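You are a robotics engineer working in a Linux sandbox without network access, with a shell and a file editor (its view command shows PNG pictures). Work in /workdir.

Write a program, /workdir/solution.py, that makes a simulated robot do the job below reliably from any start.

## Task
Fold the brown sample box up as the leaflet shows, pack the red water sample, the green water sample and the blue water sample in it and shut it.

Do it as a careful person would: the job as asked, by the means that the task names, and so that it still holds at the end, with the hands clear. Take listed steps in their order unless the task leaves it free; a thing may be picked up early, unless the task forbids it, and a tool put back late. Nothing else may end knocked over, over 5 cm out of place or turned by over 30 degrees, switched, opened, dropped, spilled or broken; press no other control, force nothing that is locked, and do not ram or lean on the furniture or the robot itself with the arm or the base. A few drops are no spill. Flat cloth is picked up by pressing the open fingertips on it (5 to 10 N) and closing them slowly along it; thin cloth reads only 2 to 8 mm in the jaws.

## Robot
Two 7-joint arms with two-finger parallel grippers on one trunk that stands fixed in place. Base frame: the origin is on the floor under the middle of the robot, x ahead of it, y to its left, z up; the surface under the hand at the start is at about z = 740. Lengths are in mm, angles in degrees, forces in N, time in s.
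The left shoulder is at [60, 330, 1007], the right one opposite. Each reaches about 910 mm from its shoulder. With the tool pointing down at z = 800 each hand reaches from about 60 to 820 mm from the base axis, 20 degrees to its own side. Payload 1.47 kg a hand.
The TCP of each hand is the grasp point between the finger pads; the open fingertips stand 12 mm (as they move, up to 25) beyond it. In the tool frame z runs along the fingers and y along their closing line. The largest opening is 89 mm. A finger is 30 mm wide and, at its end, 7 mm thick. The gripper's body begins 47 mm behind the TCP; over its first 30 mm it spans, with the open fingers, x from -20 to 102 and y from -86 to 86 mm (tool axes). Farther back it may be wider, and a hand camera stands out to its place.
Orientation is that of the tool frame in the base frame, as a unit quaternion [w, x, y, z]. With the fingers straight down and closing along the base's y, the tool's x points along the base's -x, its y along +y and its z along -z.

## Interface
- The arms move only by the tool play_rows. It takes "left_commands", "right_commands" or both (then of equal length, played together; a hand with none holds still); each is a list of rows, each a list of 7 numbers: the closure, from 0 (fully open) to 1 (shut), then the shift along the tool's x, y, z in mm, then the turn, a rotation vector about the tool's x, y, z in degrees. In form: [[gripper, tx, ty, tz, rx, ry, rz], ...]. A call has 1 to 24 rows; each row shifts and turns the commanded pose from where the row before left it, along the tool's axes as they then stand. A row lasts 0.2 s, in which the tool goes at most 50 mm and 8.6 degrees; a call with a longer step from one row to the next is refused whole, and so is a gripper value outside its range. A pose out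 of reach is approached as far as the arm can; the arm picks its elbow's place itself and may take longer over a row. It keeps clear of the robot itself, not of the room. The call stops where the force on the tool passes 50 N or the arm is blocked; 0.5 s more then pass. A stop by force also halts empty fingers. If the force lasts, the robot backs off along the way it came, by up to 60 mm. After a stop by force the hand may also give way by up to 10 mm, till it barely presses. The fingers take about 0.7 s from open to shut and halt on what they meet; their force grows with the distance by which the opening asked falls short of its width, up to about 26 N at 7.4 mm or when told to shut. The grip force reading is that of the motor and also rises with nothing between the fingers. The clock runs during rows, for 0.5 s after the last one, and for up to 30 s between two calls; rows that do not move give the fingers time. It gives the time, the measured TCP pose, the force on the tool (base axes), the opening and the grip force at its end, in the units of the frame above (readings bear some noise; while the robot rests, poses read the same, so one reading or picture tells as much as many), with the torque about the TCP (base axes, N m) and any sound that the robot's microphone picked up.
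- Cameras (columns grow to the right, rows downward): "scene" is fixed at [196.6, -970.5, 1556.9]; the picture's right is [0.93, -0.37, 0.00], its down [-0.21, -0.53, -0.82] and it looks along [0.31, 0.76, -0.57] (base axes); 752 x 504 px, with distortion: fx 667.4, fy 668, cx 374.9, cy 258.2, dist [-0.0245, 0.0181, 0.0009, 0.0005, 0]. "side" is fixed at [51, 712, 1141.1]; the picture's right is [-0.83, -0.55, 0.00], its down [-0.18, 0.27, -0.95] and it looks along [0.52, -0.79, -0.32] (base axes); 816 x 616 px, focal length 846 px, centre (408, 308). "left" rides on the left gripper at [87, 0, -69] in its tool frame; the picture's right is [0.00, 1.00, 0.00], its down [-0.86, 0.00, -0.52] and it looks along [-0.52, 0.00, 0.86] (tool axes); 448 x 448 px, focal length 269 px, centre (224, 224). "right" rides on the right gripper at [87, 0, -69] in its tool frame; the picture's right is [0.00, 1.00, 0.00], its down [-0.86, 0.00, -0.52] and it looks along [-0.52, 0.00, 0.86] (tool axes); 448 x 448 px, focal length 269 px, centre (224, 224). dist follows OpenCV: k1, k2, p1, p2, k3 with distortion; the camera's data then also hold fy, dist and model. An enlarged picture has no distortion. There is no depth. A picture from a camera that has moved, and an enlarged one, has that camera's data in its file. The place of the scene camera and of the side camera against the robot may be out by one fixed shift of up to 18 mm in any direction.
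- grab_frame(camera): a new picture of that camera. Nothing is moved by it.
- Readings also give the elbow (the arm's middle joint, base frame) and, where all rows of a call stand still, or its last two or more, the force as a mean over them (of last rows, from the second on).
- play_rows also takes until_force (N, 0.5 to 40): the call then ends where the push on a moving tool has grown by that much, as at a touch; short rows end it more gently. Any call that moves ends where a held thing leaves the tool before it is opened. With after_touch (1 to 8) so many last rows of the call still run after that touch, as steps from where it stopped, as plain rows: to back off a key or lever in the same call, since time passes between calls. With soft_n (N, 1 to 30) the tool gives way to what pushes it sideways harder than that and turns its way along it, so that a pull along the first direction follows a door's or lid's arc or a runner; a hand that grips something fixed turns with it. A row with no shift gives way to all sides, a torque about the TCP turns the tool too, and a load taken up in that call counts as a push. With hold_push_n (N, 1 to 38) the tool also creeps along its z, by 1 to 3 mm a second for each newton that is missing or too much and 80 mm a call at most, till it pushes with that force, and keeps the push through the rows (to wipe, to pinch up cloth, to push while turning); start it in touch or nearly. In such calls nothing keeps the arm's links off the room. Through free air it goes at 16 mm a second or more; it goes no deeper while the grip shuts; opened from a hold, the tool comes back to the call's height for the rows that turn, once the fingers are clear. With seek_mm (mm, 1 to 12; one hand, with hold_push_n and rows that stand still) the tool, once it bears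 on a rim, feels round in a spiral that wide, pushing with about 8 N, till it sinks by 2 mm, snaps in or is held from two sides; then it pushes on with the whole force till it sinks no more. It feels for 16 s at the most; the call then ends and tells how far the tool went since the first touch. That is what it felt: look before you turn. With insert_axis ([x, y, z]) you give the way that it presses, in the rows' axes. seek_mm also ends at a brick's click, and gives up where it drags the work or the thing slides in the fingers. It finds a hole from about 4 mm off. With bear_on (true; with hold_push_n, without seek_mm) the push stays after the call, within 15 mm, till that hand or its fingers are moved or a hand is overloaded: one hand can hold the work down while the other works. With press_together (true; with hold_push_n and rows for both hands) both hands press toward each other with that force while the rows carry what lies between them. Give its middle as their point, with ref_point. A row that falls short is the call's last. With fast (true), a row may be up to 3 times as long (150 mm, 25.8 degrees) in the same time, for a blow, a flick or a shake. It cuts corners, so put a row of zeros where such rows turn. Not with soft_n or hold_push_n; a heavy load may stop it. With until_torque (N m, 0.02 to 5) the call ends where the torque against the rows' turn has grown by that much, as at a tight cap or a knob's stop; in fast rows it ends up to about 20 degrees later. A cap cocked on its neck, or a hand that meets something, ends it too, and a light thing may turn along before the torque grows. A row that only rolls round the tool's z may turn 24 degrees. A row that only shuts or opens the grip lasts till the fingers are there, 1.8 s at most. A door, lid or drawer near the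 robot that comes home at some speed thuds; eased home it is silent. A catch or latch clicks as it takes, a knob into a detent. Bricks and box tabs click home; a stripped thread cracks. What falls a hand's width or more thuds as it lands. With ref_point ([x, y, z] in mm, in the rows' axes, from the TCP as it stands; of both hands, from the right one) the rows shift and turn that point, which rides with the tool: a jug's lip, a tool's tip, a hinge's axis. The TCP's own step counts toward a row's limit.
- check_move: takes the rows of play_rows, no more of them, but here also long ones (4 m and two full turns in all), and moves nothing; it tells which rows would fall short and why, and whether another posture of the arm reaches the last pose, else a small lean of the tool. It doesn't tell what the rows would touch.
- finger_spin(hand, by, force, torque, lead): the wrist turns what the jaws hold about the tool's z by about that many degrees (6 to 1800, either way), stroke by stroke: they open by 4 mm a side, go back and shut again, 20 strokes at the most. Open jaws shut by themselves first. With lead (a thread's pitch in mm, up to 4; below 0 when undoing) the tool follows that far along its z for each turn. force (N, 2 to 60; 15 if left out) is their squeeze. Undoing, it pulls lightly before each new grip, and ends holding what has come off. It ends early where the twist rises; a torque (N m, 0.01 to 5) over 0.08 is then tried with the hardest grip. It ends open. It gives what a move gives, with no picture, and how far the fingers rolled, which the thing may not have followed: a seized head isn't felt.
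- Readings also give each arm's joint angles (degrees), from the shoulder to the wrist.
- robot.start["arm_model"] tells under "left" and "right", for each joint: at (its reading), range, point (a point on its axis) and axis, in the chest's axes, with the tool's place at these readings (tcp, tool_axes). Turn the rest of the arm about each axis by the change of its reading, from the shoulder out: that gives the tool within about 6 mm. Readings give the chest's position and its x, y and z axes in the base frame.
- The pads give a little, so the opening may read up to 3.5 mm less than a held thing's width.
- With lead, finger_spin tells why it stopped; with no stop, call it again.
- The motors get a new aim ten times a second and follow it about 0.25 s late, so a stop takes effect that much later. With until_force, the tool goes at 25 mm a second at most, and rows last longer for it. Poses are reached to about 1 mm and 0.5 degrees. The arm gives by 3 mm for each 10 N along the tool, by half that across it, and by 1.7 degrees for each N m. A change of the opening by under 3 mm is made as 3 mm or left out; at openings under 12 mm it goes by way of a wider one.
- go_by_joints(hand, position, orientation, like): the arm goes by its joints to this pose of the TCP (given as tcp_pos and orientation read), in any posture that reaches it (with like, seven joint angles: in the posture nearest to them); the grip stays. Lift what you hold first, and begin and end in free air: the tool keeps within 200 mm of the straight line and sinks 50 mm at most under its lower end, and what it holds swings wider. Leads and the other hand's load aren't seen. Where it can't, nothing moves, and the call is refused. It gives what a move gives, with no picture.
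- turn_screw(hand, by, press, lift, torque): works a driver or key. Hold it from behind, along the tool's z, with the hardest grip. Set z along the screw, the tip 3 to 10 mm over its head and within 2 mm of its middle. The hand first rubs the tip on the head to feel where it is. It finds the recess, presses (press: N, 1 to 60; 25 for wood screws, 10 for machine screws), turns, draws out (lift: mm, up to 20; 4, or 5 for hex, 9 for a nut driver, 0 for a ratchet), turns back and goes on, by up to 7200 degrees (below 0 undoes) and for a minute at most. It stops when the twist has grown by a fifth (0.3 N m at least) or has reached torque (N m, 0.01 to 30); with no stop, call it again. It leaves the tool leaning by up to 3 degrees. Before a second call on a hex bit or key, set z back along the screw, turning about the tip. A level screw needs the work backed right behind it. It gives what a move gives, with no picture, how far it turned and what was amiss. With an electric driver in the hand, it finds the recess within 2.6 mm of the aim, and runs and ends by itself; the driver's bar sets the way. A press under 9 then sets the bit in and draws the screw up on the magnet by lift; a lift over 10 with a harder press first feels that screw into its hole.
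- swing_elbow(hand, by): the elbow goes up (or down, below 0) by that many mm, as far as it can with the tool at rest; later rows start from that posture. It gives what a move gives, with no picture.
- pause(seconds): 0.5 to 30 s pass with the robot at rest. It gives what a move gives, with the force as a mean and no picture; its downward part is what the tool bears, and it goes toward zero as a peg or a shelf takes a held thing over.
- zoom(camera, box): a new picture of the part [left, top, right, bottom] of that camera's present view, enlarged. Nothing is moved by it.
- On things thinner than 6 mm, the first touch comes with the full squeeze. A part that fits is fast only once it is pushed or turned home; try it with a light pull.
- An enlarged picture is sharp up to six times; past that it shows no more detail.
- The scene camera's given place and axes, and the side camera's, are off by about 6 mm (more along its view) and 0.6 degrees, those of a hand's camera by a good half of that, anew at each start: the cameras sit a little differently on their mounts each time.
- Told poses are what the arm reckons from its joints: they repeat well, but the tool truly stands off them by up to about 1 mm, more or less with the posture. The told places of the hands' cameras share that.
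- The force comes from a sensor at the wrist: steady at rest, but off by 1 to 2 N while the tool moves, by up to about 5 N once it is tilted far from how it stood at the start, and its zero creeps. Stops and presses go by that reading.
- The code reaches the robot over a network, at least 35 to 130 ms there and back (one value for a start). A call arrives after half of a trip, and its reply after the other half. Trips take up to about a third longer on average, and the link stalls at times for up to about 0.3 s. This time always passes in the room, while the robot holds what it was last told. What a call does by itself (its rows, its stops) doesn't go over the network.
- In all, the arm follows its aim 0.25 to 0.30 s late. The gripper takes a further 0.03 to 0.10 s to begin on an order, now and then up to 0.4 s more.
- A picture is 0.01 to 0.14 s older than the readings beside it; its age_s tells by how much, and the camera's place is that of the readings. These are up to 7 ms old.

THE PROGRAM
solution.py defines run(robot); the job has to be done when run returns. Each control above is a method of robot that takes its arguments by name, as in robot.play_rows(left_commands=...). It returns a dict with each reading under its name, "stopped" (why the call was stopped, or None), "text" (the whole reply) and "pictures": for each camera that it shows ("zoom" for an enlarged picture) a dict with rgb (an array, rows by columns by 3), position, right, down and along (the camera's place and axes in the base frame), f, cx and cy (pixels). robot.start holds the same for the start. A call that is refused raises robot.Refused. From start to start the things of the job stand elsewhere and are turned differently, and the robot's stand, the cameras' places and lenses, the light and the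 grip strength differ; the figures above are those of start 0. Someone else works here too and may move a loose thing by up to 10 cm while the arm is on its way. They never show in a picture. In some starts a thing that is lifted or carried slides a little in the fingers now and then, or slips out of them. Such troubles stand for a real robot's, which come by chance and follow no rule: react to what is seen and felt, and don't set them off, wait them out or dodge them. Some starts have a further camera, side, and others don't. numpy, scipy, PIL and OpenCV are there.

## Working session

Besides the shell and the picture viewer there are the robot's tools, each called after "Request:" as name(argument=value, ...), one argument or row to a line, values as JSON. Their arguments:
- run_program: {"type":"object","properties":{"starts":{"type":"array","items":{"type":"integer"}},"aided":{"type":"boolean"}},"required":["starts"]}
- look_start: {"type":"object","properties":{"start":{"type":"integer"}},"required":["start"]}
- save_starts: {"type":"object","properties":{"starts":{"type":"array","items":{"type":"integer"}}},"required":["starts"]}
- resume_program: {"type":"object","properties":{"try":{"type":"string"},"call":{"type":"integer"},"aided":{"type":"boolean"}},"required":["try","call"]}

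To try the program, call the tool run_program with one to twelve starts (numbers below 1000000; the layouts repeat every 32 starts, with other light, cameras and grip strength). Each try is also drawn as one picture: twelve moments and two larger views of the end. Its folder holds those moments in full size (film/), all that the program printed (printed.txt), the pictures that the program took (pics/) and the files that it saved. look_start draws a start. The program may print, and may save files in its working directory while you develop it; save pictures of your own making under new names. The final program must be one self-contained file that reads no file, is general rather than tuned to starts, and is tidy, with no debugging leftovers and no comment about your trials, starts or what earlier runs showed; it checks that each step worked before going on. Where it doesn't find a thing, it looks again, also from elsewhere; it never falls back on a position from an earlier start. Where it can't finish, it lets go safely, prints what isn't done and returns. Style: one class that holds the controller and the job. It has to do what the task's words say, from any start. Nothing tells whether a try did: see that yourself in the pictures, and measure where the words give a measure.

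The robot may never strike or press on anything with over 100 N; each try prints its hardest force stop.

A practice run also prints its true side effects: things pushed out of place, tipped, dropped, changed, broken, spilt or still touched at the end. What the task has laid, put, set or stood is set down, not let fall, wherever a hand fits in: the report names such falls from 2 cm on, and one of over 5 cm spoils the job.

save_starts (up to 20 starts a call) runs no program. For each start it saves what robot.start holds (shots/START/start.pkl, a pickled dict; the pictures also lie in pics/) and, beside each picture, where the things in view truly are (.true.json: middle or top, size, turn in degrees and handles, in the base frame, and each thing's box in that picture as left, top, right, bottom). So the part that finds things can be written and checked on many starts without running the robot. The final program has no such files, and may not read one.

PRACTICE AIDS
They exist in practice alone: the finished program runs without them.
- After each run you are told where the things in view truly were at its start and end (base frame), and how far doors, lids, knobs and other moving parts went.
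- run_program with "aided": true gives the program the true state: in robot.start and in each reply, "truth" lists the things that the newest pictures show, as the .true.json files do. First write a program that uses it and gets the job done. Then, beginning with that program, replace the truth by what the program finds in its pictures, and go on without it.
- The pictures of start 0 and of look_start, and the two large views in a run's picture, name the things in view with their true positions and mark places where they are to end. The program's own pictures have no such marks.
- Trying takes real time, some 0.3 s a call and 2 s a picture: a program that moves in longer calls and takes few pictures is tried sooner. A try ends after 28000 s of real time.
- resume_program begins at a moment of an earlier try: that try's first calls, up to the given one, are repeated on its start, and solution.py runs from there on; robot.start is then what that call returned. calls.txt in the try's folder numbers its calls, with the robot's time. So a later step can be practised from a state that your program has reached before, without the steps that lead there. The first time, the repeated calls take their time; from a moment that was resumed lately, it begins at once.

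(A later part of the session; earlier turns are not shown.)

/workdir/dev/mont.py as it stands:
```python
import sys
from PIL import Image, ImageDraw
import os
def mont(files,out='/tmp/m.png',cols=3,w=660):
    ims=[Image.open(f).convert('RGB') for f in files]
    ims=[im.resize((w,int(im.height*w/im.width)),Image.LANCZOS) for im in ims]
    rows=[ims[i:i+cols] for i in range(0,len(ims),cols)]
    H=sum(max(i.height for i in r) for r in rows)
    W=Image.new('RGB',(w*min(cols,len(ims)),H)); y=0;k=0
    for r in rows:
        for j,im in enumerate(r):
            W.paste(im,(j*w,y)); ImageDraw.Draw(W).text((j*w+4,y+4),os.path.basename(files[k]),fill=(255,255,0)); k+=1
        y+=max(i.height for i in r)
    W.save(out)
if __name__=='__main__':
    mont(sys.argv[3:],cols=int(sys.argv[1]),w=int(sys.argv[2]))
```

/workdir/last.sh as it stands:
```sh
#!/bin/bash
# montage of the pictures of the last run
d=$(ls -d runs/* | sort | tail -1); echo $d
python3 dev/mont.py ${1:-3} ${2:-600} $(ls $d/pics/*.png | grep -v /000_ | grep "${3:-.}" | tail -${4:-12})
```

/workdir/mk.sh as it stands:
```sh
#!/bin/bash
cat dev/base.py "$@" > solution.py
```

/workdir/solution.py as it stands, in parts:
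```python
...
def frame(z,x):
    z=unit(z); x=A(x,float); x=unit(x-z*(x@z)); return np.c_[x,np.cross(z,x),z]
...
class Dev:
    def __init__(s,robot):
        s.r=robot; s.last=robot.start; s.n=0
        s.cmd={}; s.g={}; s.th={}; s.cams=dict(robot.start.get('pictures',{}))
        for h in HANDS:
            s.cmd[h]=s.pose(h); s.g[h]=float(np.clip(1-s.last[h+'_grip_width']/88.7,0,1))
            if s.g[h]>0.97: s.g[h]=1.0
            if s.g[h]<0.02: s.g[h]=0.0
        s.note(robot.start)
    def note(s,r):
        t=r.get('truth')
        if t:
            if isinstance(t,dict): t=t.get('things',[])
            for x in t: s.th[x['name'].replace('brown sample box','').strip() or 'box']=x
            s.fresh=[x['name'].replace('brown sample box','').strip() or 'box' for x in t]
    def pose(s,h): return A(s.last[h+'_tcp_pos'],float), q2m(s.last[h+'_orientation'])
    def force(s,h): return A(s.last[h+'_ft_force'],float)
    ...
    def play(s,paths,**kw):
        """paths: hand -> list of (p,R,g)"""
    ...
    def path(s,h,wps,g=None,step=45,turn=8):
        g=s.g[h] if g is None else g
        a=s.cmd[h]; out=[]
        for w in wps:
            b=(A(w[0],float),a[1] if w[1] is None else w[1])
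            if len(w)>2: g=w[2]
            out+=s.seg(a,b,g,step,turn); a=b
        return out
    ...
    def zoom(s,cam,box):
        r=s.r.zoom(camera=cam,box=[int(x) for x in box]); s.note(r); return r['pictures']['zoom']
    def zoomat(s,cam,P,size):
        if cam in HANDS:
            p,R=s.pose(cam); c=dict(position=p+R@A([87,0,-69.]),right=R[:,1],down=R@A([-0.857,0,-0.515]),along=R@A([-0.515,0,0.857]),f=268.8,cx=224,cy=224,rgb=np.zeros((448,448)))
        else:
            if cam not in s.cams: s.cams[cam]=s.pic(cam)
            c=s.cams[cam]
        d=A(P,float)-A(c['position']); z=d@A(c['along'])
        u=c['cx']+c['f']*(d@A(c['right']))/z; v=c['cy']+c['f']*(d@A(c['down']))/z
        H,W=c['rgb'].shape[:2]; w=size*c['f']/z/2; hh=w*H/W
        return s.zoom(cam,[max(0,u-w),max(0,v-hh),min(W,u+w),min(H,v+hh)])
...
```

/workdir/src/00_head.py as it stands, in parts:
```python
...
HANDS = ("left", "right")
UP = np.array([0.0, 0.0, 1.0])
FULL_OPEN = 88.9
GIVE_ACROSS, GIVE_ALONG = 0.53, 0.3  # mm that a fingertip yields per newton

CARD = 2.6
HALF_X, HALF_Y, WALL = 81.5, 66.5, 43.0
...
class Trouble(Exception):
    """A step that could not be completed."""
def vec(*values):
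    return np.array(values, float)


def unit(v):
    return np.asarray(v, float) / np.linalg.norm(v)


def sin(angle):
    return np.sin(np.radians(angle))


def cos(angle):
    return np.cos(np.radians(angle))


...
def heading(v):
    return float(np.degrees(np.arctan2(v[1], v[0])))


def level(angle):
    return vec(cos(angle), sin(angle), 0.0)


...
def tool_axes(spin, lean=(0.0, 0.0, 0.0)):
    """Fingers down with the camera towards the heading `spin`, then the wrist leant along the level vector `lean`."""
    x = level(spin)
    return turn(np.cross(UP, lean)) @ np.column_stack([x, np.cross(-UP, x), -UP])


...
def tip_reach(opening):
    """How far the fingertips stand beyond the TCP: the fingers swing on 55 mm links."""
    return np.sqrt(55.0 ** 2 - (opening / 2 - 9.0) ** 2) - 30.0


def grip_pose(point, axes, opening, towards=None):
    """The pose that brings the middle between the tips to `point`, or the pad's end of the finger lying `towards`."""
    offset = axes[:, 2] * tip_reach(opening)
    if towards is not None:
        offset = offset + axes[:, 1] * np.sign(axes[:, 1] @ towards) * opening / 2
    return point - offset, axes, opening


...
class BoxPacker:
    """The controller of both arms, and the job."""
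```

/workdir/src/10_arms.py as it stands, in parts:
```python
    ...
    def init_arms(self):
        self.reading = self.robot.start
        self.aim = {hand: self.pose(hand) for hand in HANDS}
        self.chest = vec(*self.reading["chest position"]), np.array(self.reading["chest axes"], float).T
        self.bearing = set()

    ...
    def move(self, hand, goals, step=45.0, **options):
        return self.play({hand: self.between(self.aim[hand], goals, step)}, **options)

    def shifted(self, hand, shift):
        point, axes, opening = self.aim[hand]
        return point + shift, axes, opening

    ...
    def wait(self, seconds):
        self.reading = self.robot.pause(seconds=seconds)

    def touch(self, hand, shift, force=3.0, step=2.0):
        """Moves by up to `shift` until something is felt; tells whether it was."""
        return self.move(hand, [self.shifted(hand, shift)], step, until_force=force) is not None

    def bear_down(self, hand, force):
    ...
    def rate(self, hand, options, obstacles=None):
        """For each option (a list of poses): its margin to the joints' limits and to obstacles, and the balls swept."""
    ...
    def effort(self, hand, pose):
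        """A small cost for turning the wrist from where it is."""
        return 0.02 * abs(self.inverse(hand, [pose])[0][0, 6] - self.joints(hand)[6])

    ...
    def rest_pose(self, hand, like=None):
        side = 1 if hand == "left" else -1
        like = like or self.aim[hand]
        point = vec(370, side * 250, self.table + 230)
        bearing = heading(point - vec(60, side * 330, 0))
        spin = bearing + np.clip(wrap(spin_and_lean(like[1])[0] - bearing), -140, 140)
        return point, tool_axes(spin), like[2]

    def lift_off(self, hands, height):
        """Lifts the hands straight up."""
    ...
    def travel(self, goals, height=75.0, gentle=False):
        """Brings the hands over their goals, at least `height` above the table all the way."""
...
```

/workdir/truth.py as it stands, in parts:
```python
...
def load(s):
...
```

```bash
cd /workdir; cat > src/30_fold.py <<'E'

    # ---- Folding. ----

    def at(self, x, y, z=0.0):
        """A point of the box frame in the base frame."""
        return vec(*self.centre, self.table) + self.way(x, y, z)

    def way(self, x, y, z=0.0):
        return x * level(self.yaw) + y * level(self.yaw + 90) + z * UP

    @staticmethod
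    def crease_rows(reach, plant, angle, squeeze=SQUEEZE):
        """Rows of (planted tip's distance from the crease, lean, opening) that lift a flat panel and bend it over.

        The outer pad first carries the panel's edge round by friction, then the closing fingers push the panel over.
        """
        def opening(theta, lean, distance):
            along, normal = vec(cos(theta), sin(theta)), vec(sin(theta), -cos(theta))
            closing, hinge = vec(cos(lean), sin(lean)), vec(distance, -CARD / 2)
            if theta < 90 + lean:
                return (hinge + reach * along + CARD / 2 * normal) @ closing - FINGER
            return (CARD / 2 + hinge @ normal) / (closing @ normal) - FINGER

        rows = []
        for theta in np.arange(0, 49, 4.0):
            distance = plant - squeeze * theta / 48
            lean = np.degrees(np.arctan2(reach * sin(theta) - CARD * (1 + cos(theta)) / 2, distance + reach * cos(theta)))
            rows.append((distance, lean, opening(theta, lean, distance)))
        distance, top, _ = rows[-1]
        rho = 0.55 * reach
        last = np.degrees(np.arctan2(rho * sin(angle) - CARD * (1 + cos(angle)) / 2, distance + rho * cos(angle)))
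        for theta in np.linspace(48, angle, 60)[1:]:
            lean = np.interp(theta, [48, 100, angle], [top, top, last])
            row = distance, lean, opening(theta, lean, distance)
            if rows[-1][2] - row[2] > 3.0 or rows[-1][1] - lean > 2.0 or theta == angle:
                rows.append(row)
        return rows

    def crease_pose(self, hinge, out, camera, row, height):
        distance, lean, opening = row
        axes = tool_axes(heading(np.cross(UP, out)) + camera, -lean * out)
        closing = cos(lean) * out + sin(lean) * UP
        heel = hinge - distance * out + (CARD + height) * UP
        return grip_pose(heel + (FINGER + opening / 2) * closing, axes, opening)

    def crease(self, hinge, out, reach, angle, dwell=0.0):
        """Bends a flat panel up with one hand: one fingertip pins the blank while the other finger works."""
        plant = FULL_OPEN + FINGER - reach - 12.0
        rows = self.crease_rows(reach, plant, angle)
        wide = (plant + 7.0, rows[0][1], FULL_OPEN)
        options = [(hand, camera) for hand in HANDS for camera in (0, 180)]
        scores = []
        for hand, camera in options:
            poses = [self.crease_pose(hinge, out, camera, row, 0.0) for row in (wide, rows[12], rows[-1])]
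            scores.append(min(self.rate(hand, [poses])[0][0], 30.0) - self.effort(hand, poses[0]))
        hand, camera = options[int(np.argmax(scores))]
        self.log("crease", hand, camera, np.round(scores))
        start = self.crease_pose(hinge, out, camera, wide, 8.0)
        other = HANDS[hand == "left"]
        self.travel({hand: start, other: self.rest_pose(other)})
        self.move(hand, [start])
        if not self.touch(hand, -16 * UP, 4.0):
            raise Trouble("the blank is not under the hand")
        height = self.pose(hand)[0][2] + GIVE_ALONG * (self.force(hand)[2] - PRESS) - start[0][2] + 8.0 - GIVE_ALONG * self.force(hand)[2]
        self.log("touch", self.force(hand), self.pose(hand)[0][2] - start[0][2] + 8.0)
        shut = [tuple(np.array(wide) + k * (np.array(rows[0]) - wide)) for k in np.linspace(0, 1, 5)]
        track = [self.crease_pose(hinge, out, camera, row, height) for row in shut + rows]
        self.step_play(hand, track)
        if dwell:
            self.wait(dwell)
        self.peek(hand)
        self.play({hand: track[:16:-2]})
        self.lift_off([hand], 50.0)
        return hand
E
python3 - <<'E'
import re
p='/workdir/src/00_head.py'
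s=open(p).read()
s=s.replace("FULL_OPEN = 88.9\n","FULL_OPEN = 88.9\nFINGER = 6.0  # thickness of a fingertip\nPRESS, SQUEEZE = 16.0, 5.0\n")
open(p,'w').write(s)
E
cat > dev/devsub.py <<'E'


np.set_printoptions(precision=1, suppress=True, linewidth=200)
MODEL = __MODEL__


class Dev(BoxPacker):
    def __init__(self, robot):
        self.robot = robot
        self.model = robot.start.get("arm_model", MODEL)
        self.table = 740.0
        self.th, self.fresh = {}, []
        self.init_arms()
        for h in HANDS:
            w = self.aim[h][2]
            self.aim[h] = self.aim[h][:2] + (0.0 if w < 2 else FULL_OPEN if w > 87 else w,)
        self.note(robot.start)

    def room_gap(self, balls):
        return 100.0

    def log(self, *a):
        print(f"[{self.reading['time_s']:.0f}]", *a)

    def note(self, r):
        t = r.get("truth")
        if t:
            if isinstance(t, dict):
                t = t.get("things", [])
            self.fresh = [x["name"].replace("brown sample box", "").strip() or "box" for x in t]
            self.th.update(zip(self.fresh, t))
            if "box" in self.fresh:
                self.centre, self.yaw = vec(*self.th["box"]["centre"][:2]), self.th["box"]["yaw"]

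    def angles(self, tag=""):
        b = self.th["box"]
        self.log(tag, "box", b["centre"], b["yaw"], b.get("tilt"), {k.replace("left ", "L").replace("right ", "R"): self.th[k]["now"] for k in sorted(self.fresh) if "now" in self.th[k] and abs(self.th[k]["now"]) > 0.5})

    def peek(self, cam="scene", tag="", keep=True):
        old = getattr(self, "centre", None), getattr(self, "yaw", None)
        r = self.robot.grab_frame(camera=cam)
        self.note(r)
        self.angles(tag)
        if keep and old[0] is not None:
            self.centre, self.yaw = old
        return r["pictures"][cam]

    def zoomat(self, cam, P, size, tag=""):
        if not hasattr(self, "cams"):
            self.cams = dict(self.robot.start.get("pictures") or {})
        if cam not in self.cams:
            self.cams[cam] = self.robot.grab_frame(camera=cam)["pictures"][cam]
        c = self.cams[cam]
        d = P - np.array(c["position"]); z = d @ c["along"]
        u = c["cx"] + c["f"] * (d @ c["right"]) / z; v = c["cy"] + c["f"] * (d @ c["down"]) / z
        H, W = c["rgb"].shape[:2]; w = size * c["f"] / z / 2; hh = w * H / W
        old = self.centre, self.yaw
        r = self.robot.zoom(camera=cam, box=[int(x) for x in (max(0, u - w), max(0, v - hh), min(W, u + w), min(H, v + hh))])
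        self.note(r)
        self.angles(tag)
        self.centre, self.yaw = old

    def st(self, hand, tag=""):
        p = self.pose(hand)
        f = self.force(hand)
        R = np.array([self.way(1, 0), self.way(0, 1), UP])
        self.log(tag, hand[0], "p", R @ (p[0] - self.at(0, 0)), "e", R @ (p[0] - self.aim[hand][0]), "F", R @ f, "w", round(p[2], 1), round(self.aim[hand][2], 1), "g", self.reading[hand + "_gripper_force"], self.reading["stopped"] or "", " ".join(l for l in self.reading["text"].split("\n") if "sound" in l.lower() or "click" in l.lower()))

    def step_play(self, hand, track, n=None, **o):
        n = n or getattr(self, "chunk", 99)
        for k in range(0, len(track), n):
            stop = self.play({hand: track[k:k + n]}, **o)
            self.st(hand, f"row{k + n}")
            if getattr(self, "peeking", False):
                self.peek(hand)
            if stop:
                return stop
E
cat > build.py <<'E'
#!/usr/bin/env python3
"""build.py [experiment.py]: solution.py = src/*.py (+ dev subclass + experiment)"""
import sys,glob,pickle,json
parts=[open(p).read() for p in sorted(glob.glob('/workdir/src/[0-8]*.py'))]
if len(sys.argv)>1:
    m=pickle.load(open('/workdir/shots/3/start.pkl','rb'))['arm_model']
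    parts.append(open('/workdir/dev/devsub.py').read().replace('__MODEL__',repr(m)))
    parts+=['\n\n'+open(a).read() for a in sys.argv[1:]]
else:
    parts.append(open('/workdir/src/90_run.py').read())
open('/workdir/solution.py','w').write(''.join(parts))
compile(''.join(parts),'solution.py','exec')
E
chmod +x build.py; mkdir -p exp; cat > exp/e1.py <<'E'
def run(robot):
    d = Dev(robot)
    d.angles()
    d.chunk, d.peeking = 6, True
    h = d.crease(d.at(HALF_X, 0), d.way(1, 0), WALL, 133.0)
    d.peek(h, "free", keep=False)
    d.chunk, d.peeking = 99, False
    h = d.crease(d.at(-HALF_X, 0), d.way(-1, 0), WALL, 133.0, dwell=10)
    d.peek(h, "free", keep=False)
    d.peek("scene")
E
./build.py exp/e1.py; python3 - <<'E'
import sys; sys.path.insert(0,'/workdir')
import solution as S, numpy as np
for r in S.BoxPacker.crease_rows(43,39.9,133): print(np.array(r))
print()
for r in S.BoxPacker.crease_rows(35,47.9,168): print(np.array(r))
E
```

```text
[39.9 -1.8 76.9]
[39.5  0.3 76.5]
[39.1  2.4 75.9]
[38.6  4.5 75.2]
[38.2  6.7 74.5]
[37.8  8.9 73.6]
[37.4 11.1 72.7]
[37.  13.3 71.6]
[36.6 15.6 70.5]
[36.1 17.9 69.3]
[35.7 20.3 68. ]
[35.3 22.6 66.6]
[34.9 25.1 65.2]
[34.9 25.1 61.8]
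[34.9 25.1 58.7]
[34.9 25.1 55.1]
[34.9 25.1 51.9]
[34.9 25.1 48.4]
[34.9 25.1 44.6]
[34.9 25.1 40.7]
[34.9 25.1 37.6]
[34.9 28.7 33.9]
[34.9 31.6 30.9]
[34.9 34.6 27.8]
[34.9 37.5 24.6]
[34.9 40.5 21.3]
[34.9 42.  19.9]

[47.9 -1.8 76.9]
[47.5 -0.1 76.5]
[47.1  1.6 75.9]
[46.6  3.3 75.3]
[46.2  5.1 74.5]
[45.8  6.8 73.7]
[45.4  8.6 72.8]
[45.  10.4 71.8]
[44.6 12.3 70.7]
[44.1 14.1 69.5]
[43.7 16.  68.2]
[43.3 17.9 66.8]
[42.9 19.8 65.4]
[42.9 19.8 62.2]
[42.9 19.8 59. ]
[42.9 19.8 55.2]
[42.9 19.8 52.2]
[42.9 19.8 48.9]
[42.9 19.8 45.4]
[42.9 19.8 41.8]
[42.9 19.  37.9]
[42.9 17.8 34.4]
[42.9 15.6 31.3]
[42.9 13.4 28.3]
[42.9 11.6 25.2]
[42.9 10.3 22.2]
[42.9  9.4 18.6]
```

```bash
cd /workdir; python3 - <<'E'
p='/workdir/src/30_fold.py'
s=open(p).read()
s=s.replace("[top, top, last]","[top, top, min(top, last)]")
a=s.index("        height = self.pose(hand)[0][2] + GIVE"); b=s.index("        self.log(\"touch\"")
s=s[:a]+"        height = self.pose(hand)[0][2] - start[0][2] + 8.0 - GIVE_ALONG * PRESS\n"+s[b:]
open(p,'w').write(s)
p='/workdir/src/10_arms.py'
s=open(p).read()
s=s.replace('''        return self.move(hand, [self.shifted(hand, shift)], step, until_force=force) is not None
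''','''        before, way = self.force(hand), unit(shift)
        if self.move(hand, [self.shifted(hand, shift)], step, until_force=force) is None:
            return False
        give = GIVE_ALONG if abs(way[2]) > 0.7 else GIVE_ACROSS
        self.aim[hand] = self.shifted(hand, way * give * max(0.0, (before - self.force(hand)) @ way))
        return True
''')
open(p,'w').write(s)
E
./build.py exp/e1.py
```

```text
(no output)
```

Request:
run_program(
  starts=[3],
  aided=true,
)

```text
start 3: the program ran to its end; ended at 46 s after 31 calls; force stops 0; side effects: none; picture: runs/015_start3/film.png
truly, at the start (base frame, mm): brown sample box middle [411.0, -29.0, 741.0], turned -90.0 degrees; red water sample middle [525.0, -215.0, 754.0], turned 37.0 degrees; brown sample box inside top [412.0, -29.0, 743.0], turned -90.0 degrees; green water sample middle [722.0, -172.0, 754.0], turned 161.0 degrees; blue water sample middle [650.0, 210.0, 754.0], turned 4.0 degrees; brown sample box right side middle [411.0, -132.0, 741.0], turned to 0.0 degrees (shut 90.0, open 0.0); brown sample box right back ear middle [498.0, -132.0, 741.0], turned to 0.0 degrees (shut 90.0, open 0.0); brown sample box right front ear middle [320.0, -132.0, 741.0], turned to -0.0 degrees (shut 90.0, open 0.0); brown sample box left side middle [411.0, 74.0, 741.0], turned to 0.0 degrees (shut 90.0, open 0.0); brown sample box left front ear middle [320.0, 74.0, 741.0], turned to -0.0 degrees (shut 90.0, open 0.0); brown sample box right lid wing middle [585.0, -122.0, 741.0], turned to 0.0 degrees (shut 90.0, open 0.0); brown sample box left back ear middle [498.0, 74.0, 741.0], turned to 0.0 degrees (shut 90.0, open 0.0); brown sample box front wall middle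 [322.0, -29.0, 741.0], turned to -0.0 degrees (shut 90.0, open 0.0); brown sample box back wall middle [499.0, -29.0, 741.0], turned to -0.0 degrees (shut 90.0, open 0.0); brown sample box wall top middle [298.0, -29.0, 741.0], turned to -0.0 degrees (shut 90.0, open 0.0); brown sample box inner wall middle [273.0, -29.0, 741.0], turned to -0.0 degrees (shut 90.0, open 0.0)
truly, at the end (base frame, mm): brown sample box middle [413.0, -25.0, 742.0], turned -90.0 degrees; red water sample middle [525.0, -215.0, 754.0], turned 37.0 degrees; brown sample box inside top [414.0, -25.0, 743.0], turned -90.0 degrees; green water sample middle [722.0, -172.0, 754.0], turned 161.0 degrees; blue water sample middle [650.0, 210.0, 754.0], turned 4.0 degrees; brown sample box left side middle [413.0, 79.0, 742.0], turned to 0.0 degrees (shut 90.0, open 0.0); brown sample box left back ear middle [500.0, 78.0, 742.0], turned to 0.1 degrees (shut 90.0, open 0.0); brown sample box left front ear middle [322.0, 78.0, 742.0], turned to 0.0 degrees (shut 90.0, open 0.0); brown sample box front wall middle [324.0, -24.0, 742.0], turned to 0.0 degrees (shut 90.0, open 0.0); brown sample box back wall middle [501.0, -25.0, 742.0], turned to -0.0 degrees (shut 90.0, open 0.0); brown sample box wall top middle [299.0, -24.0, 742.0], turned to -0.0 degrees (shut 90.0, open 0.0); brown sample box inner wall middle [275.0, -24.0, 742.0], turned to -0.0 degrees (shut 90.0, open 0.0); brown sample box right side middle [412.0, -128.0, 742.0], turned to 0.0 degrees (shut 90.0, open 0.0); brown sample box left lid wing middle [587.0, 68.0, 742.0], turned to 0.0 degrees (shut 90.0, open 0.0); brown sample box lid middle [584.0, -25.0, 742.0], turned to -0.0 degrees (shut 90.0, open 0.0); brown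 sample box right back ear middle [500.0, -128.0, 742.0], turned to 0.1 degrees (shut 90.0, open 0.0)
truly, parts that move: brown sample box right side turns from 90 (shut) to 0 (open) degrees: 0 at the start, 0 to 0.2 on the way, 0 at the end; brown sample box right back ear turns from 90 (shut) to 0 (open) degrees: 0 at the start, 0 to 0.1 on the way, 0.1 at the end; brown sample box right front ear turns from 90 (shut) to 0 (open) degrees: -0 at the start, -0 to -0 on the way, 0 at the end; brown sample box left side turns from 90 (shut) to 0 (open) degrees: 0 at the start, 0 to 0 on the way, 0 at the end; brown sample box left front ear turns from 90 (shut) to 0 (open) degrees: -0 at the start, -0 to -0 on the way, 0 at the end; brown sample box right lid wing turns from 90 (shut) to 0 (open) degrees: 0 at the start, 0 to 0 on the way, 0 at the end; brown sample box left back ear turns from 90 (shut) to 0 (open) degrees: 0 at the start, 0 to 0.1 on the way, 0.1 at the end; brown sample box front wall turns from 90 (shut) to 0 (open) degrees: -0 at the start, -0 to -0 on the way, 0 at the end
[0]  box [411.0, -29.0, 741.0] -90.0 0 {}
[0] crease right 0 [ 26. -10.  27.  22.]
[6] touch [ 0.2 -0.1  0.3] 0.7362832175926997
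[8] row6 r p [86.2  0.9 17.4] e [-0.4  0.9  3.8] F [ 0.8 -0.6  9. ] w 78.4 76.9 g 5.4  
[8]  box [411.0, -30.0, 741.0] -90.0 0 {}
[9] row12 r p [80.2  0.9 26.7] e [-2.   0.9  2.6] F [-1.8 -0.6  5.7] w 73.8 72.7 g 2.8  
[9]  box [411.0, -30.0, 741.0] -90.0 0 {}
[11] row18 r p [72.6  0.3 34.6] e [-0.6  0.3  1.9] F [-1.6  0.6  3.2] w 65.5 65.2 g 0.8  
[11]  box [410.0, -33.0, 741.0] -90.0 0 {}
[13] row24 r p [62.6 -0.1 32. ] e [ 0.3 -0.1  0.3] F [ 0.6 -0.3  1.8] w 44.8 44.6 g 0.0  
[13]  box [411.0, -36.0, 741.0] -90.0 0 {}
[15] row30 r p [53.8 -0.5 29.1] e [ 1.  -0.5  0.2] F [ 0.1 -0.4  2.4] w 25.2 25.0 g 0.1  
[15]  box [410.0, -37.0, 741.0] -90.0 0 {}
[16] row36 r p [51.8 -0.1 29. ] e [ 0.7 -0.1  0.8] F [ 0.9 -0.1  1.8] w 21.7 21.3 g 0.0  
[16]  box [411.0, -36.0, 741.0] -90.0 0 {}
[16]  box [411.0, -36.0, 741.0] -90.0 0 {}
[19] free box [411.0, -34.0, 741.0] -90.0 0 {}
[19] crease right 180 [ 30.  27. -14.  30.]
[24] touch [ 0.  -0.3  0.7] 0.7362832175926997
[32] row99 r p [-51.1   0.4  28.9] e [-0.   0.4  0.7] F [-0.3  0.2  2.3] w 22.4 21.3 g 0.1  
[43]  box [412.0, -26.0, 741.0] -90.0 0 {}
[46] free box [413.0, -25.0, 742.0] -90.0 0 {}
[46]  box [413.0, -25.0, 742.0] -90.0 0 {}
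```

```bash
cd /workdir; cat > exp/e2.py <<'E'
def run(robot):
    d = Dev(robot)
    hand = 'right'
    hinge, out = d.at(HALF_X, 0), d.way(1, 0)
    first = True
    for lean, w, dist in ((-1.8,88.9,47),(-1.8,77,40),(3,76,40),(8,74,40),(16,70,40),(25,65,40),(25,45,40),(25,25,40),(12,25,40),(5,25,40),(0,0,40),(-6,77,40)):
        row = (dist, lean, w)
        P = lambda h: d.crease_pose(hinge, out, 0, row, h)
        if first:
            d.travel({hand: P(8), 'left': d.rest_pose('left')}); first = False
        d.move(hand, [P(10)]); d.play({hand: [P(6), P(6)]})
        f0 = d.force(hand)
        o = f"lean {lean} w {w}:"
        for h in (-3, -6, -9):
            d.play({hand: [P(h)] * 3})
            p, ax, ww = d.pose(hand)
            y = ax[:, 1] * np.sign(ax[:, 1] @ out)
            tip = p + ax[:, 2] * tip_reach(ww)
            inner, outer = tip - y * ww / 2, tip + y * ww / 2
            o += f" | F {(d.force(hand)-f0)[2]:.1f} in {inner[2]-742.6:.2f} out {outer[2]-740:.2f} w {ww} lean {np.degrees(np.arcsin(y[2])):.1f} e {p[2]-P(h)[0][2]:.1f}"
        print(o)
        d.move(hand, [P(10)])
E
./build.py exp/e2.py
```

```text
(no output)
```

Request:
run_program(
  starts=[3],
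  aided=true,
)

```text
start 3: the program ran to its end; ended at 82 s after 73 calls; force stops 1, the hardest at 50 N; side effects: sample box right side is still touched; picture: runs/016_start3/film.png
truly, at the start (base frame, mm): brown sample box middle [411.0, -29.0, 741.0], turned -90.0 degrees; red water sample middle [525.0, -215.0, 754.0], turned 37.0 degrees; brown sample box inside top [412.0, -29.0, 743.0], turned -90.0 degrees; green water sample middle [722.0, -172.0, 754.0], turned 161.0 degrees; blue water sample middle [650.0, 210.0, 754.0], turned 4.0 degrees; brown sample box right side middle [411.0, -132.0, 741.0], turned to 0.0 degrees (shut 90.0, open 0.0); brown sample box right back ear middle [498.0, -132.0, 741.0], turned to 0.0 degrees (shut 90.0, open 0.0); brown sample box right front ear middle [320.0, -132.0, 741.0], turned to -0.0 degrees (shut 90.0, open 0.0); brown sample box left side middle [411.0, 74.0, 741.0], turned to 0.0 degrees (shut 90.0, open 0.0); brown sample box left front ear middle [320.0, 74.0, 741.0], turned to -0.0 degrees (shut 90.0, open 0.0); brown sample box right lid wing middle [585.0, -122.0, 741.0], turned to 0.0 degrees (shut 90.0, open 0.0); brown sample box left back ear middle [498.0, 74.0, 741.0], turned to 0.0 degrees (shut 90.0, open 0.0); brown sample box front wall middle [322.0, -29.0, 741.0], turned to -0.0 degrees (shut 90.0, open 0.0); brown sample box back wall middle [499.0, -29.0, 741.0], turned to -0.0 degrees (shut 90.0, open 0.0); brown sample box wall top middle [298.0, -29.0, 741.0], turned to -0.0 degrees (shut 90.0, open 0.0); brown sample box inner wall middle [273.0, -29.0, 741.0], turned to -0.0 degrees (shut 90.0, open 0.0)
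truly, at the end (base frame, mm): brown sample box middle [415.0, -71.0, 741.0], turned -89.0 degrees; red water sample middle [525.0, -215.0, 754.0], turned 37.0 degrees; brown sample box inside top [417.0, -71.0, 743.0], turned -89.0 degrees; green water sample middle [722.0, -172.0, 754.0], turned 161.0 degrees; blue water sample middle [650.0, 210.0, 754.0], turned 4.0 degrees; brown sample box right side middle [417.0, -174.0, 742.0], turned to 0.3 degrees (shut 90.0, open 0.0); brown sample box front wall middle [327.0, -72.0, 742.0], turned to 0.1 degrees (shut 90.0, open 0.0); brown sample box right front ear middle [327.0, -175.0, 742.0], turned to 0.0 degrees (shut 90.0, open 0.0); brown sample box back wall middle [504.0, -69.0, 741.0], turned to -0.0 degrees (shut 90.0, open 0.0); brown sample box right back ear middle [505.0, -172.0, 742.0], turned to 0.2 degrees (shut 90.0, open 0.0); brown sample box wall top middle [302.0, -73.0, 742.0], turned to -0.0 degrees (shut 90.0, open 0.0); brown sample box inner wall middle [278.0, -73.0, 742.0], turned to -0.0 degrees (shut 90.0, open 0.0); brown sample box left side middle [413.0, 32.0, 742.0], turned to 0.1 degrees (shut 90.0, open 0.0); brown sample box left front ear middle [323.0, 31.0, 742.0], turned to -0.0 degrees (shut 90.0, open 0.0); brown sample box left back ear middle [501.0, 34.0, 742.0], turned to 0.2 degrees (shut 90.0, open 0.0); brown sample box lid middle [587.0, -68.0, 741.0], turned to 0.0 degrees (shut 90.0, open 0.0)
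truly, parts that move: brown sample box right side turns from 90 (shut) to 0 (open) degrees: 0 at the start, 0 to 0.3 on the way, 0.3 at the end; brown sample box right back ear turns from 90 (shut) to 0 (open) degrees: 0 at the start, 0 to 0.2 on the way, 0.2 at the end; brown sample box right front ear turns from 90 (shut) to 0 (open) degrees: -0 at the start, -0 to -0 on the way, 0 at the end; brown sample box left side turns from 90 (shut) to 0 (open) degrees: 0 at the start, 0 to 0.1 on the way, 0.1 at the end; brown sample box left front ear turns from 90 (shut) to 0 (open) degrees: -0 at the start, -0 to -0 on the way, -0 at the end; brown sample box right lid wing turns from 90 (shut) to 0 (open) degrees: 0 at the start, 0 to 0 on the way, 0 at the end; brown sample box left back ear turns from 90 (shut) to 0 (open) degrees: 0 at the start, 0 to 0.2 on the way, 0.2 at the end; brown sample box front wall turns from 90 (shut) to 0 (open) degrees: -0 at the start, -0 to 0.1 on the way, 0.1 at the end
lean -1.8 w 88.9: | F 7.7 in -0.10 out 0.01 w 88.9 lean -1.6 e 3.2 | F 15.5 in -0.20 out -0.09 w 88.9 lean -1.6 e 6.1 | F 23.7 in -0.39 out -0.10 w 88.9 lean -1.5 e 9.0
lean -1.8 w 77: | F 6.6 in -0.02 out 0.25 w 77.7 lean -1.7 e 3.0 | F 14.3 in -0.30 out 0.24 w 79.1 lean -1.5 e 5.4 | F 21.7 in -0.40 out 0.14 w 79.4 lean -1.5 e 8.2
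lean 3 w 76: | F 4.0 in -0.51 out 5.45 w 76.6 lean 2.5 e 1.7 | F 6.2 in -1.46 out 4.09 w 77.7 lean 2.2 e 3.2 | F 9.6 in -2.24 out 3.47 w 77.7 lean 2.3 e 5.5
lean 8 w 74: | F 4.4 in 0.14 out 12.36 w 73.1 lean 7.6 e 2.2 | F 6.9 in -1.37 out 10.66 w 73.8 lean 7.3 e 3.4 | F 6.0 in -4.68 out 7.59 w 74.5 lean 7.5 e 3.0
lean 16 w 70: | F 3.8 in 0.48 out 21.89 w 70.3 lean 15.5 e 1.5 | F 4.8 in -1.55 out 19.69 w 70.7 lean 15.3 e 2.3 | F 4.1 in -5.99 out 15.74 w 71.0 lean 15.6 e 1.0
lean 25 w 65: | F 3.2 in 0.99 out 30.81 w 65.1 lean 24.7 e 1.4 | F 3.5 in -1.56 out 28.30 w 65.5 lean 24.6 e 1.8 | F 3.2 in -5.10 out 25.13 w 66.1 lean 24.7 e 1.3
lean 25 w 45: | F 3.3 in 0.70 out 22.16 w 45.1 lean 24.7 e 1.1 | F 3.9 in -2.13 out 19.49 w 45.5 lean 24.7 e 1.3 | F 3.4 in -5.08 out 16.74 w 45.8 lean 24.8 e 1.4
lean 25 w 25: | F 3.8 in 0.80 out 13.77 w 24.8 lean 24.7 e 1.2 | F 4.4 in -1.17 out 11.92 w 25.2 lean 24.6 e 2.3 | F 3.5 in -4.83 out 8.48 w 25.5 lean 24.8 e 1.7
lean 12 w 25: | F 4.7 in 0.32 out 7.90 w 24.8 lean 11.6 e 2.0 | F 7.5 in -1.10 out 6.53 w 25.5 lean 11.4 e 3.6 | F 6.9 in -3.72 out 3.98 w 25.9 lean 11.4 e 4.0
lean 5 w 25: | F 5.3 in 0.15 out 4.83 w 24.8 lean 4.8 e 2.6 | F 8.4 in -0.89 out 3.70 w 25.5 lean 4.5 e 4.5 | F 12.9 in -1.77 out 2.80 w 25.9 lean 4.4 e 6.6
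lean 0 w 0: | F 7.7 in 0.04 out 2.64 w 0.0 lean 0.0 e 3.0 | F 14.1 in -0.16 out 2.44 w 0.0 lean 0.0 e 5.8 | F 21.6 in -0.26 out 2.34 w 0.0 lean 0.0 e 8.7
lean -6 w 77: | F 6.4 in 1.11 out -4.79 w 78.8 lean -6.2 e 3.9 | F 10.6 in 0.76 out -5.76 w 80.1 lean -6.5 e 5.8 | F 14.0 in 0.28 out -6.96 w 80.8 lean -7.0 e 7.7
```

```bash
cd /workdir; cat > exp/e2.py <<'E'
def run(robot):
    d = Dev(robot)
    hand = 'right'
    hinge, out = d.at(HALF_X, 0), d.way(1, 0)
    first = True
    for lean, w, dist in ((16,70,60),(25,25,60)):
        row = (dist, lean, w)
        P = lambda h: d.crease_pose(hinge, out, 0, row, h)
        if first:
            d.travel({hand: P(8), 'left': d.rest_pose('left')}); first = False
        d.move(hand, [P(10)]); d.play({hand: [P(6), P(6)]})
        for h in (4, -9):
            d.play({hand: [P(h)] * 3}); d.st(hand)
            robot.zoom(camera=hand, box=[100, 150, 348, 398])
        d.move(hand, [P(10)])
    d.peek()
E
./build.py exp/e2.py
```

```text
(no output)
```

Request:
run_program(
  starts=[3],
  aided=true,
)

```text
start 3: the program ran to its end; ended at 14 s after 16 calls; force stops 0; side effects: none; picture: runs/017_start3/film.png
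truly, at the start (base frame, mm): brown sample box middle [411.0, -29.0, 741.0], turned -90.0 degrees; red water sample middle [525.0, -215.0, 754.0], turned 37.0 degrees; brown sample box inside top [412.0, -29.0, 743.0], turned -90.0 degrees; green water sample middle [722.0, -172.0, 754.0], turned 161.0 degrees; blue water sample middle [650.0, 210.0, 754.0], turned 4.0 degrees; brown sample box right side middle [411.0, -132.0, 741.0], turned to 0.0 degrees (shut 90.0, open 0.0); brown sample box right back ear middle [498.0, -132.0, 741.0], turned to 0.0 degrees (shut 90.0, open 0.0); brown sample box right front ear middle [320.0, -132.0, 741.0], turned to -0.0 degrees (shut 90.0, open 0.0); brown sample box left side middle [411.0, 74.0, 741.0], turned to 0.0 degrees (shut 90.0, open 0.0); brown sample box left front ear middle [320.0, 74.0, 741.0], turned to -0.0 degrees (shut 90.0, open 0.0); brown sample box right lid wing middle [585.0, -122.0, 741.0], turned to 0.0 degrees (shut 90.0, open 0.0); brown sample box left back ear middle [498.0, 74.0, 741.0], turned to 0.0 degrees (shut 90.0, open 0.0); brown sample box front wall middle [322.0, -29.0, 741.0], turned to -0.0 degrees (shut 90.0, open 0.0); brown sample box back wall middle [499.0, -29.0, 741.0], turned to -0.0 degrees (shut 90.0, open 0.0); brown sample box wall top middle [298.0, -29.0, 741.0], turned to -0.0 degrees (shut 90.0, open 0.0); brown sample box inner wall middle [273.0, -29.0, 741.0], turned to -0.0 degrees (shut 90.0, open 0.0)
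truly, at the end (base frame, mm): brown sample box middle [410.0, -43.0, 741.0], turned -90.0 degrees; red water sample middle [525.0, -215.0, 754.0], turned 37.0 degrees; brown sample box inside top [412.0, -43.0, 743.0], turned -90.0 degrees; green water sample middle [722.0, -172.0, 754.0], turned 161.0 degrees; blue water sample middle [650.0, 210.0, 754.0], turned 4.0 degrees; brown sample box right side middle [411.0, -146.0, 742.0], turned to 0.0 degrees (shut 90.0, open 0.0); brown sample box back wall middle [498.0, -42.0, 741.0], turned to -0.0 degrees (shut 90.0, open 0.0); brown sample box front wall middle [322.0, -43.0, 742.0], turned to 0.0 degrees (shut 90.0, open 0.0); brown sample box wall top middle [297.0, -43.0, 742.0], turned to -0.0 degrees (shut 90.0, open 0.0); brown sample box left side middle [410.0, 61.0, 742.0], turned to 0.0 degrees (shut 90.0, open 0.0); brown sample box right back ear middle [498.0, -145.0, 742.0], turned to 0.0 degrees (shut 90.0, open 0.0); brown sample box right front ear middle [320.0, -146.0, 742.0], turned to -0.0 degrees (shut 90.0, open 0.0); brown sample box inner wall middle [273.0, -43.0, 742.0], turned to -0.0 degrees (shut 90.0, open 0.0); brown sample box left back ear middle [497.0, 61.0, 742.0], turned to 0.1 degrees (shut 90.0, open 0.0); brown sample box left front ear middle [319.0, 60.0, 742.0], turned to 0.0 degrees (shut 90.0, open 0.0); brown sample box lid middle [581.0, -42.0, 742.0], turned to 0.0 degrees (shut 90.0, open 0.0)
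truly, parts that move: brown sample box right side turns from 90 (shut) to 0 (open) degrees: 0 at the start, 0 to 0 on the way, 0 at the end; brown sample box right back ear turns from 90 (shut) to 0 (open) degrees: 0 at the start, 0 to 0 on the way, 0 at the end; brown sample box right front ear turns from 90 (shut) to 0 (open) degrees: -0 at the start, -0 to -0 on the way, -0 at the end; brown sample box left side turns from 90 (shut) to 0 (open) degrees: 0 at the start, 0 to 0 on the way, 0 at the end; brown sample box left front ear turns from 90 (shut) to 0 (open) degrees: -0 at the start, -0 to -0 on the way, 0 at the end; brown sample box right lid wing turns from 90 (shut) to 0 (open) degrees: 0 at the start, 0 to 0 on the way, 0 at the end; brown sample box left back ear turns from 90 (shut) to 0 (open) degrees: 0 at the start, 0 to 0.1 on the way, 0.1 at the end; brown sample box front wall turns from 90 (shut) to 0 (open) degrees: -0 at the start, -0 to -0 on the way, 0 at the end
[6]  r p [56.   0.1 35.7] e [0.2 0.1 0. ] F [0.  0.3 0. ] w 70.0 70 g 0.1  
[8]  r p [54.4  0.4 24.5] e [-1.4  0.4  1.8] F [-1.8  0.   4. ] w 71.0 70 g 1.7  
[12]  r p [27.1 -0.2 37.1] e [-0.6 -0.2  0.1] F [-0.1  0.2  0. ] w 24.5 25 g 0.1  
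[13]  r p [26.3 -0.2 26. ] e [-1.4 -0.2  2. ] F [-1.7  0.4  4.1] w 25.5 25 g 0.3  
[14]  box [410.0, -43.0, 741.0] -90.0 0 {}
```

```bash
cd /workdir; ./last.sh 2 600 zoom 4
```

```text
runs/017_start3
```

View /tmp/m.png

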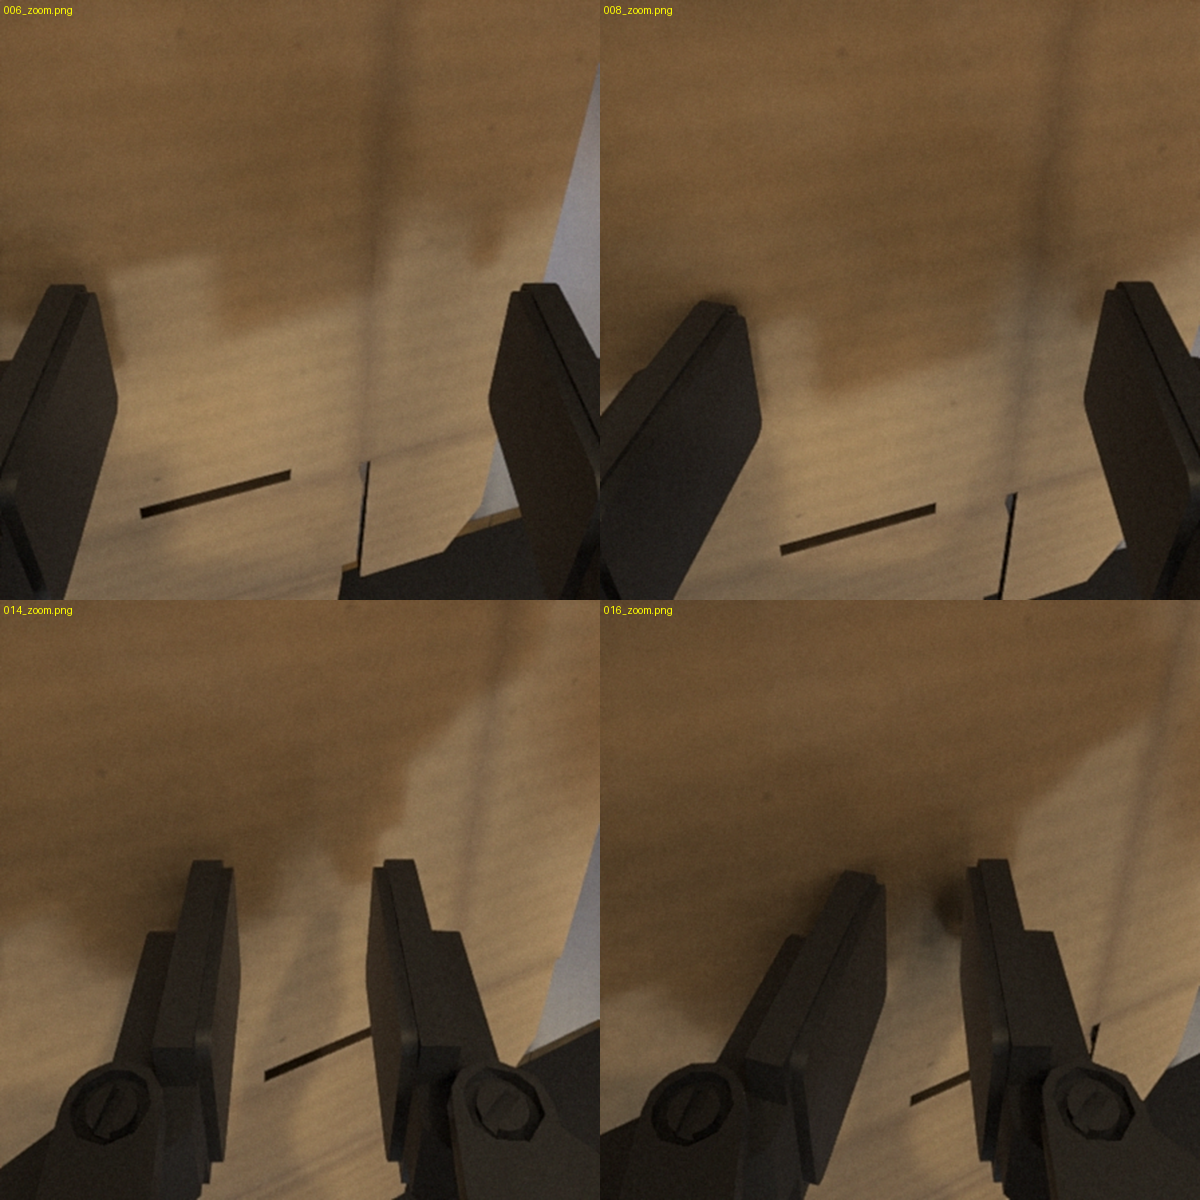

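```bash
cd /workdir
cat > exp/e1.py <<'E'
class D(Dev):
    def crease(self, hinge, out, reach, angle, dwell=0.0, depth=9, depth2=9, pre=5, squeeze=12, gap=4, lean0=-1.8):
        plant = FULL_OPEN + FINGER - reach - gap - pre
        rows = self.crease_rows(reach, plant, angle, squeeze)
        wide = (plant + pre, lean0, FULL_OPEN)
        options = [(hand, camera) for hand in HANDS for camera in (0, 180)]
        scores = []
        for hand, camera in options:
            poses = [self.crease_pose(hinge, out, camera, row, 0.0) for row in (wide, rows[12], rows[-1])]
            scores.append(min(self.rate(hand, [poses])[0][0], 30.0) - self.effort(hand, poses[0]))
        hand, camera = options[int(np.argmax(scores))]
        self.log("crease", hand, camera, np.round(scores), depth, depth2, pre, squeeze)
        start = self.crease_pose(hinge, out, camera, wide, 8.0)
        other = HANDS[hand == "left"]
        self.travel({hand: start, other: self.rest_pose(other)})
        self.move(hand, [start])
        shut = [tuple(np.array(wide) + k * (np.array(rows[0]) - wide)) for k in (0, 0, 1/3, 2/3, 1, 1)]
        track = [self.crease_pose(hinge, out, camera, row, -depth) for row in shut]
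        self.step_play(hand, track, 6)
        hs = np.interp(range(len(rows)), [0, 3, 12, 18], [-depth, -depth2, -depth2, -6])
        track = [self.crease_pose(hinge, out, camera, row, h) for row, h in zip(rows, hs)]
        self.step_play(hand, track[:13], 4)
        self.step_play(hand, track[13:], 7)
        if dwell:
            self.wait(dwell)
        self.play({hand: track[:12:-2]})
        self.lift_off([hand], 50.0)
        self.peek(hand, "free", keep=False)
        return hand


def run(robot):
    d = D(robot)
    d.angles()
    d.peeking = True
    d.crease(d.at(HALF_X, 0), d.way(1, 0), WALL, 133.0)
    d.crease(d.at(-HALF_X, 0), d.way(-1, 0), WALL, 133.0, depth=12, depth2=12, pre=6, squeeze=15)
    d.peek("scene")
E
./build.py exp/e1.py
```

```text
(no output)
```

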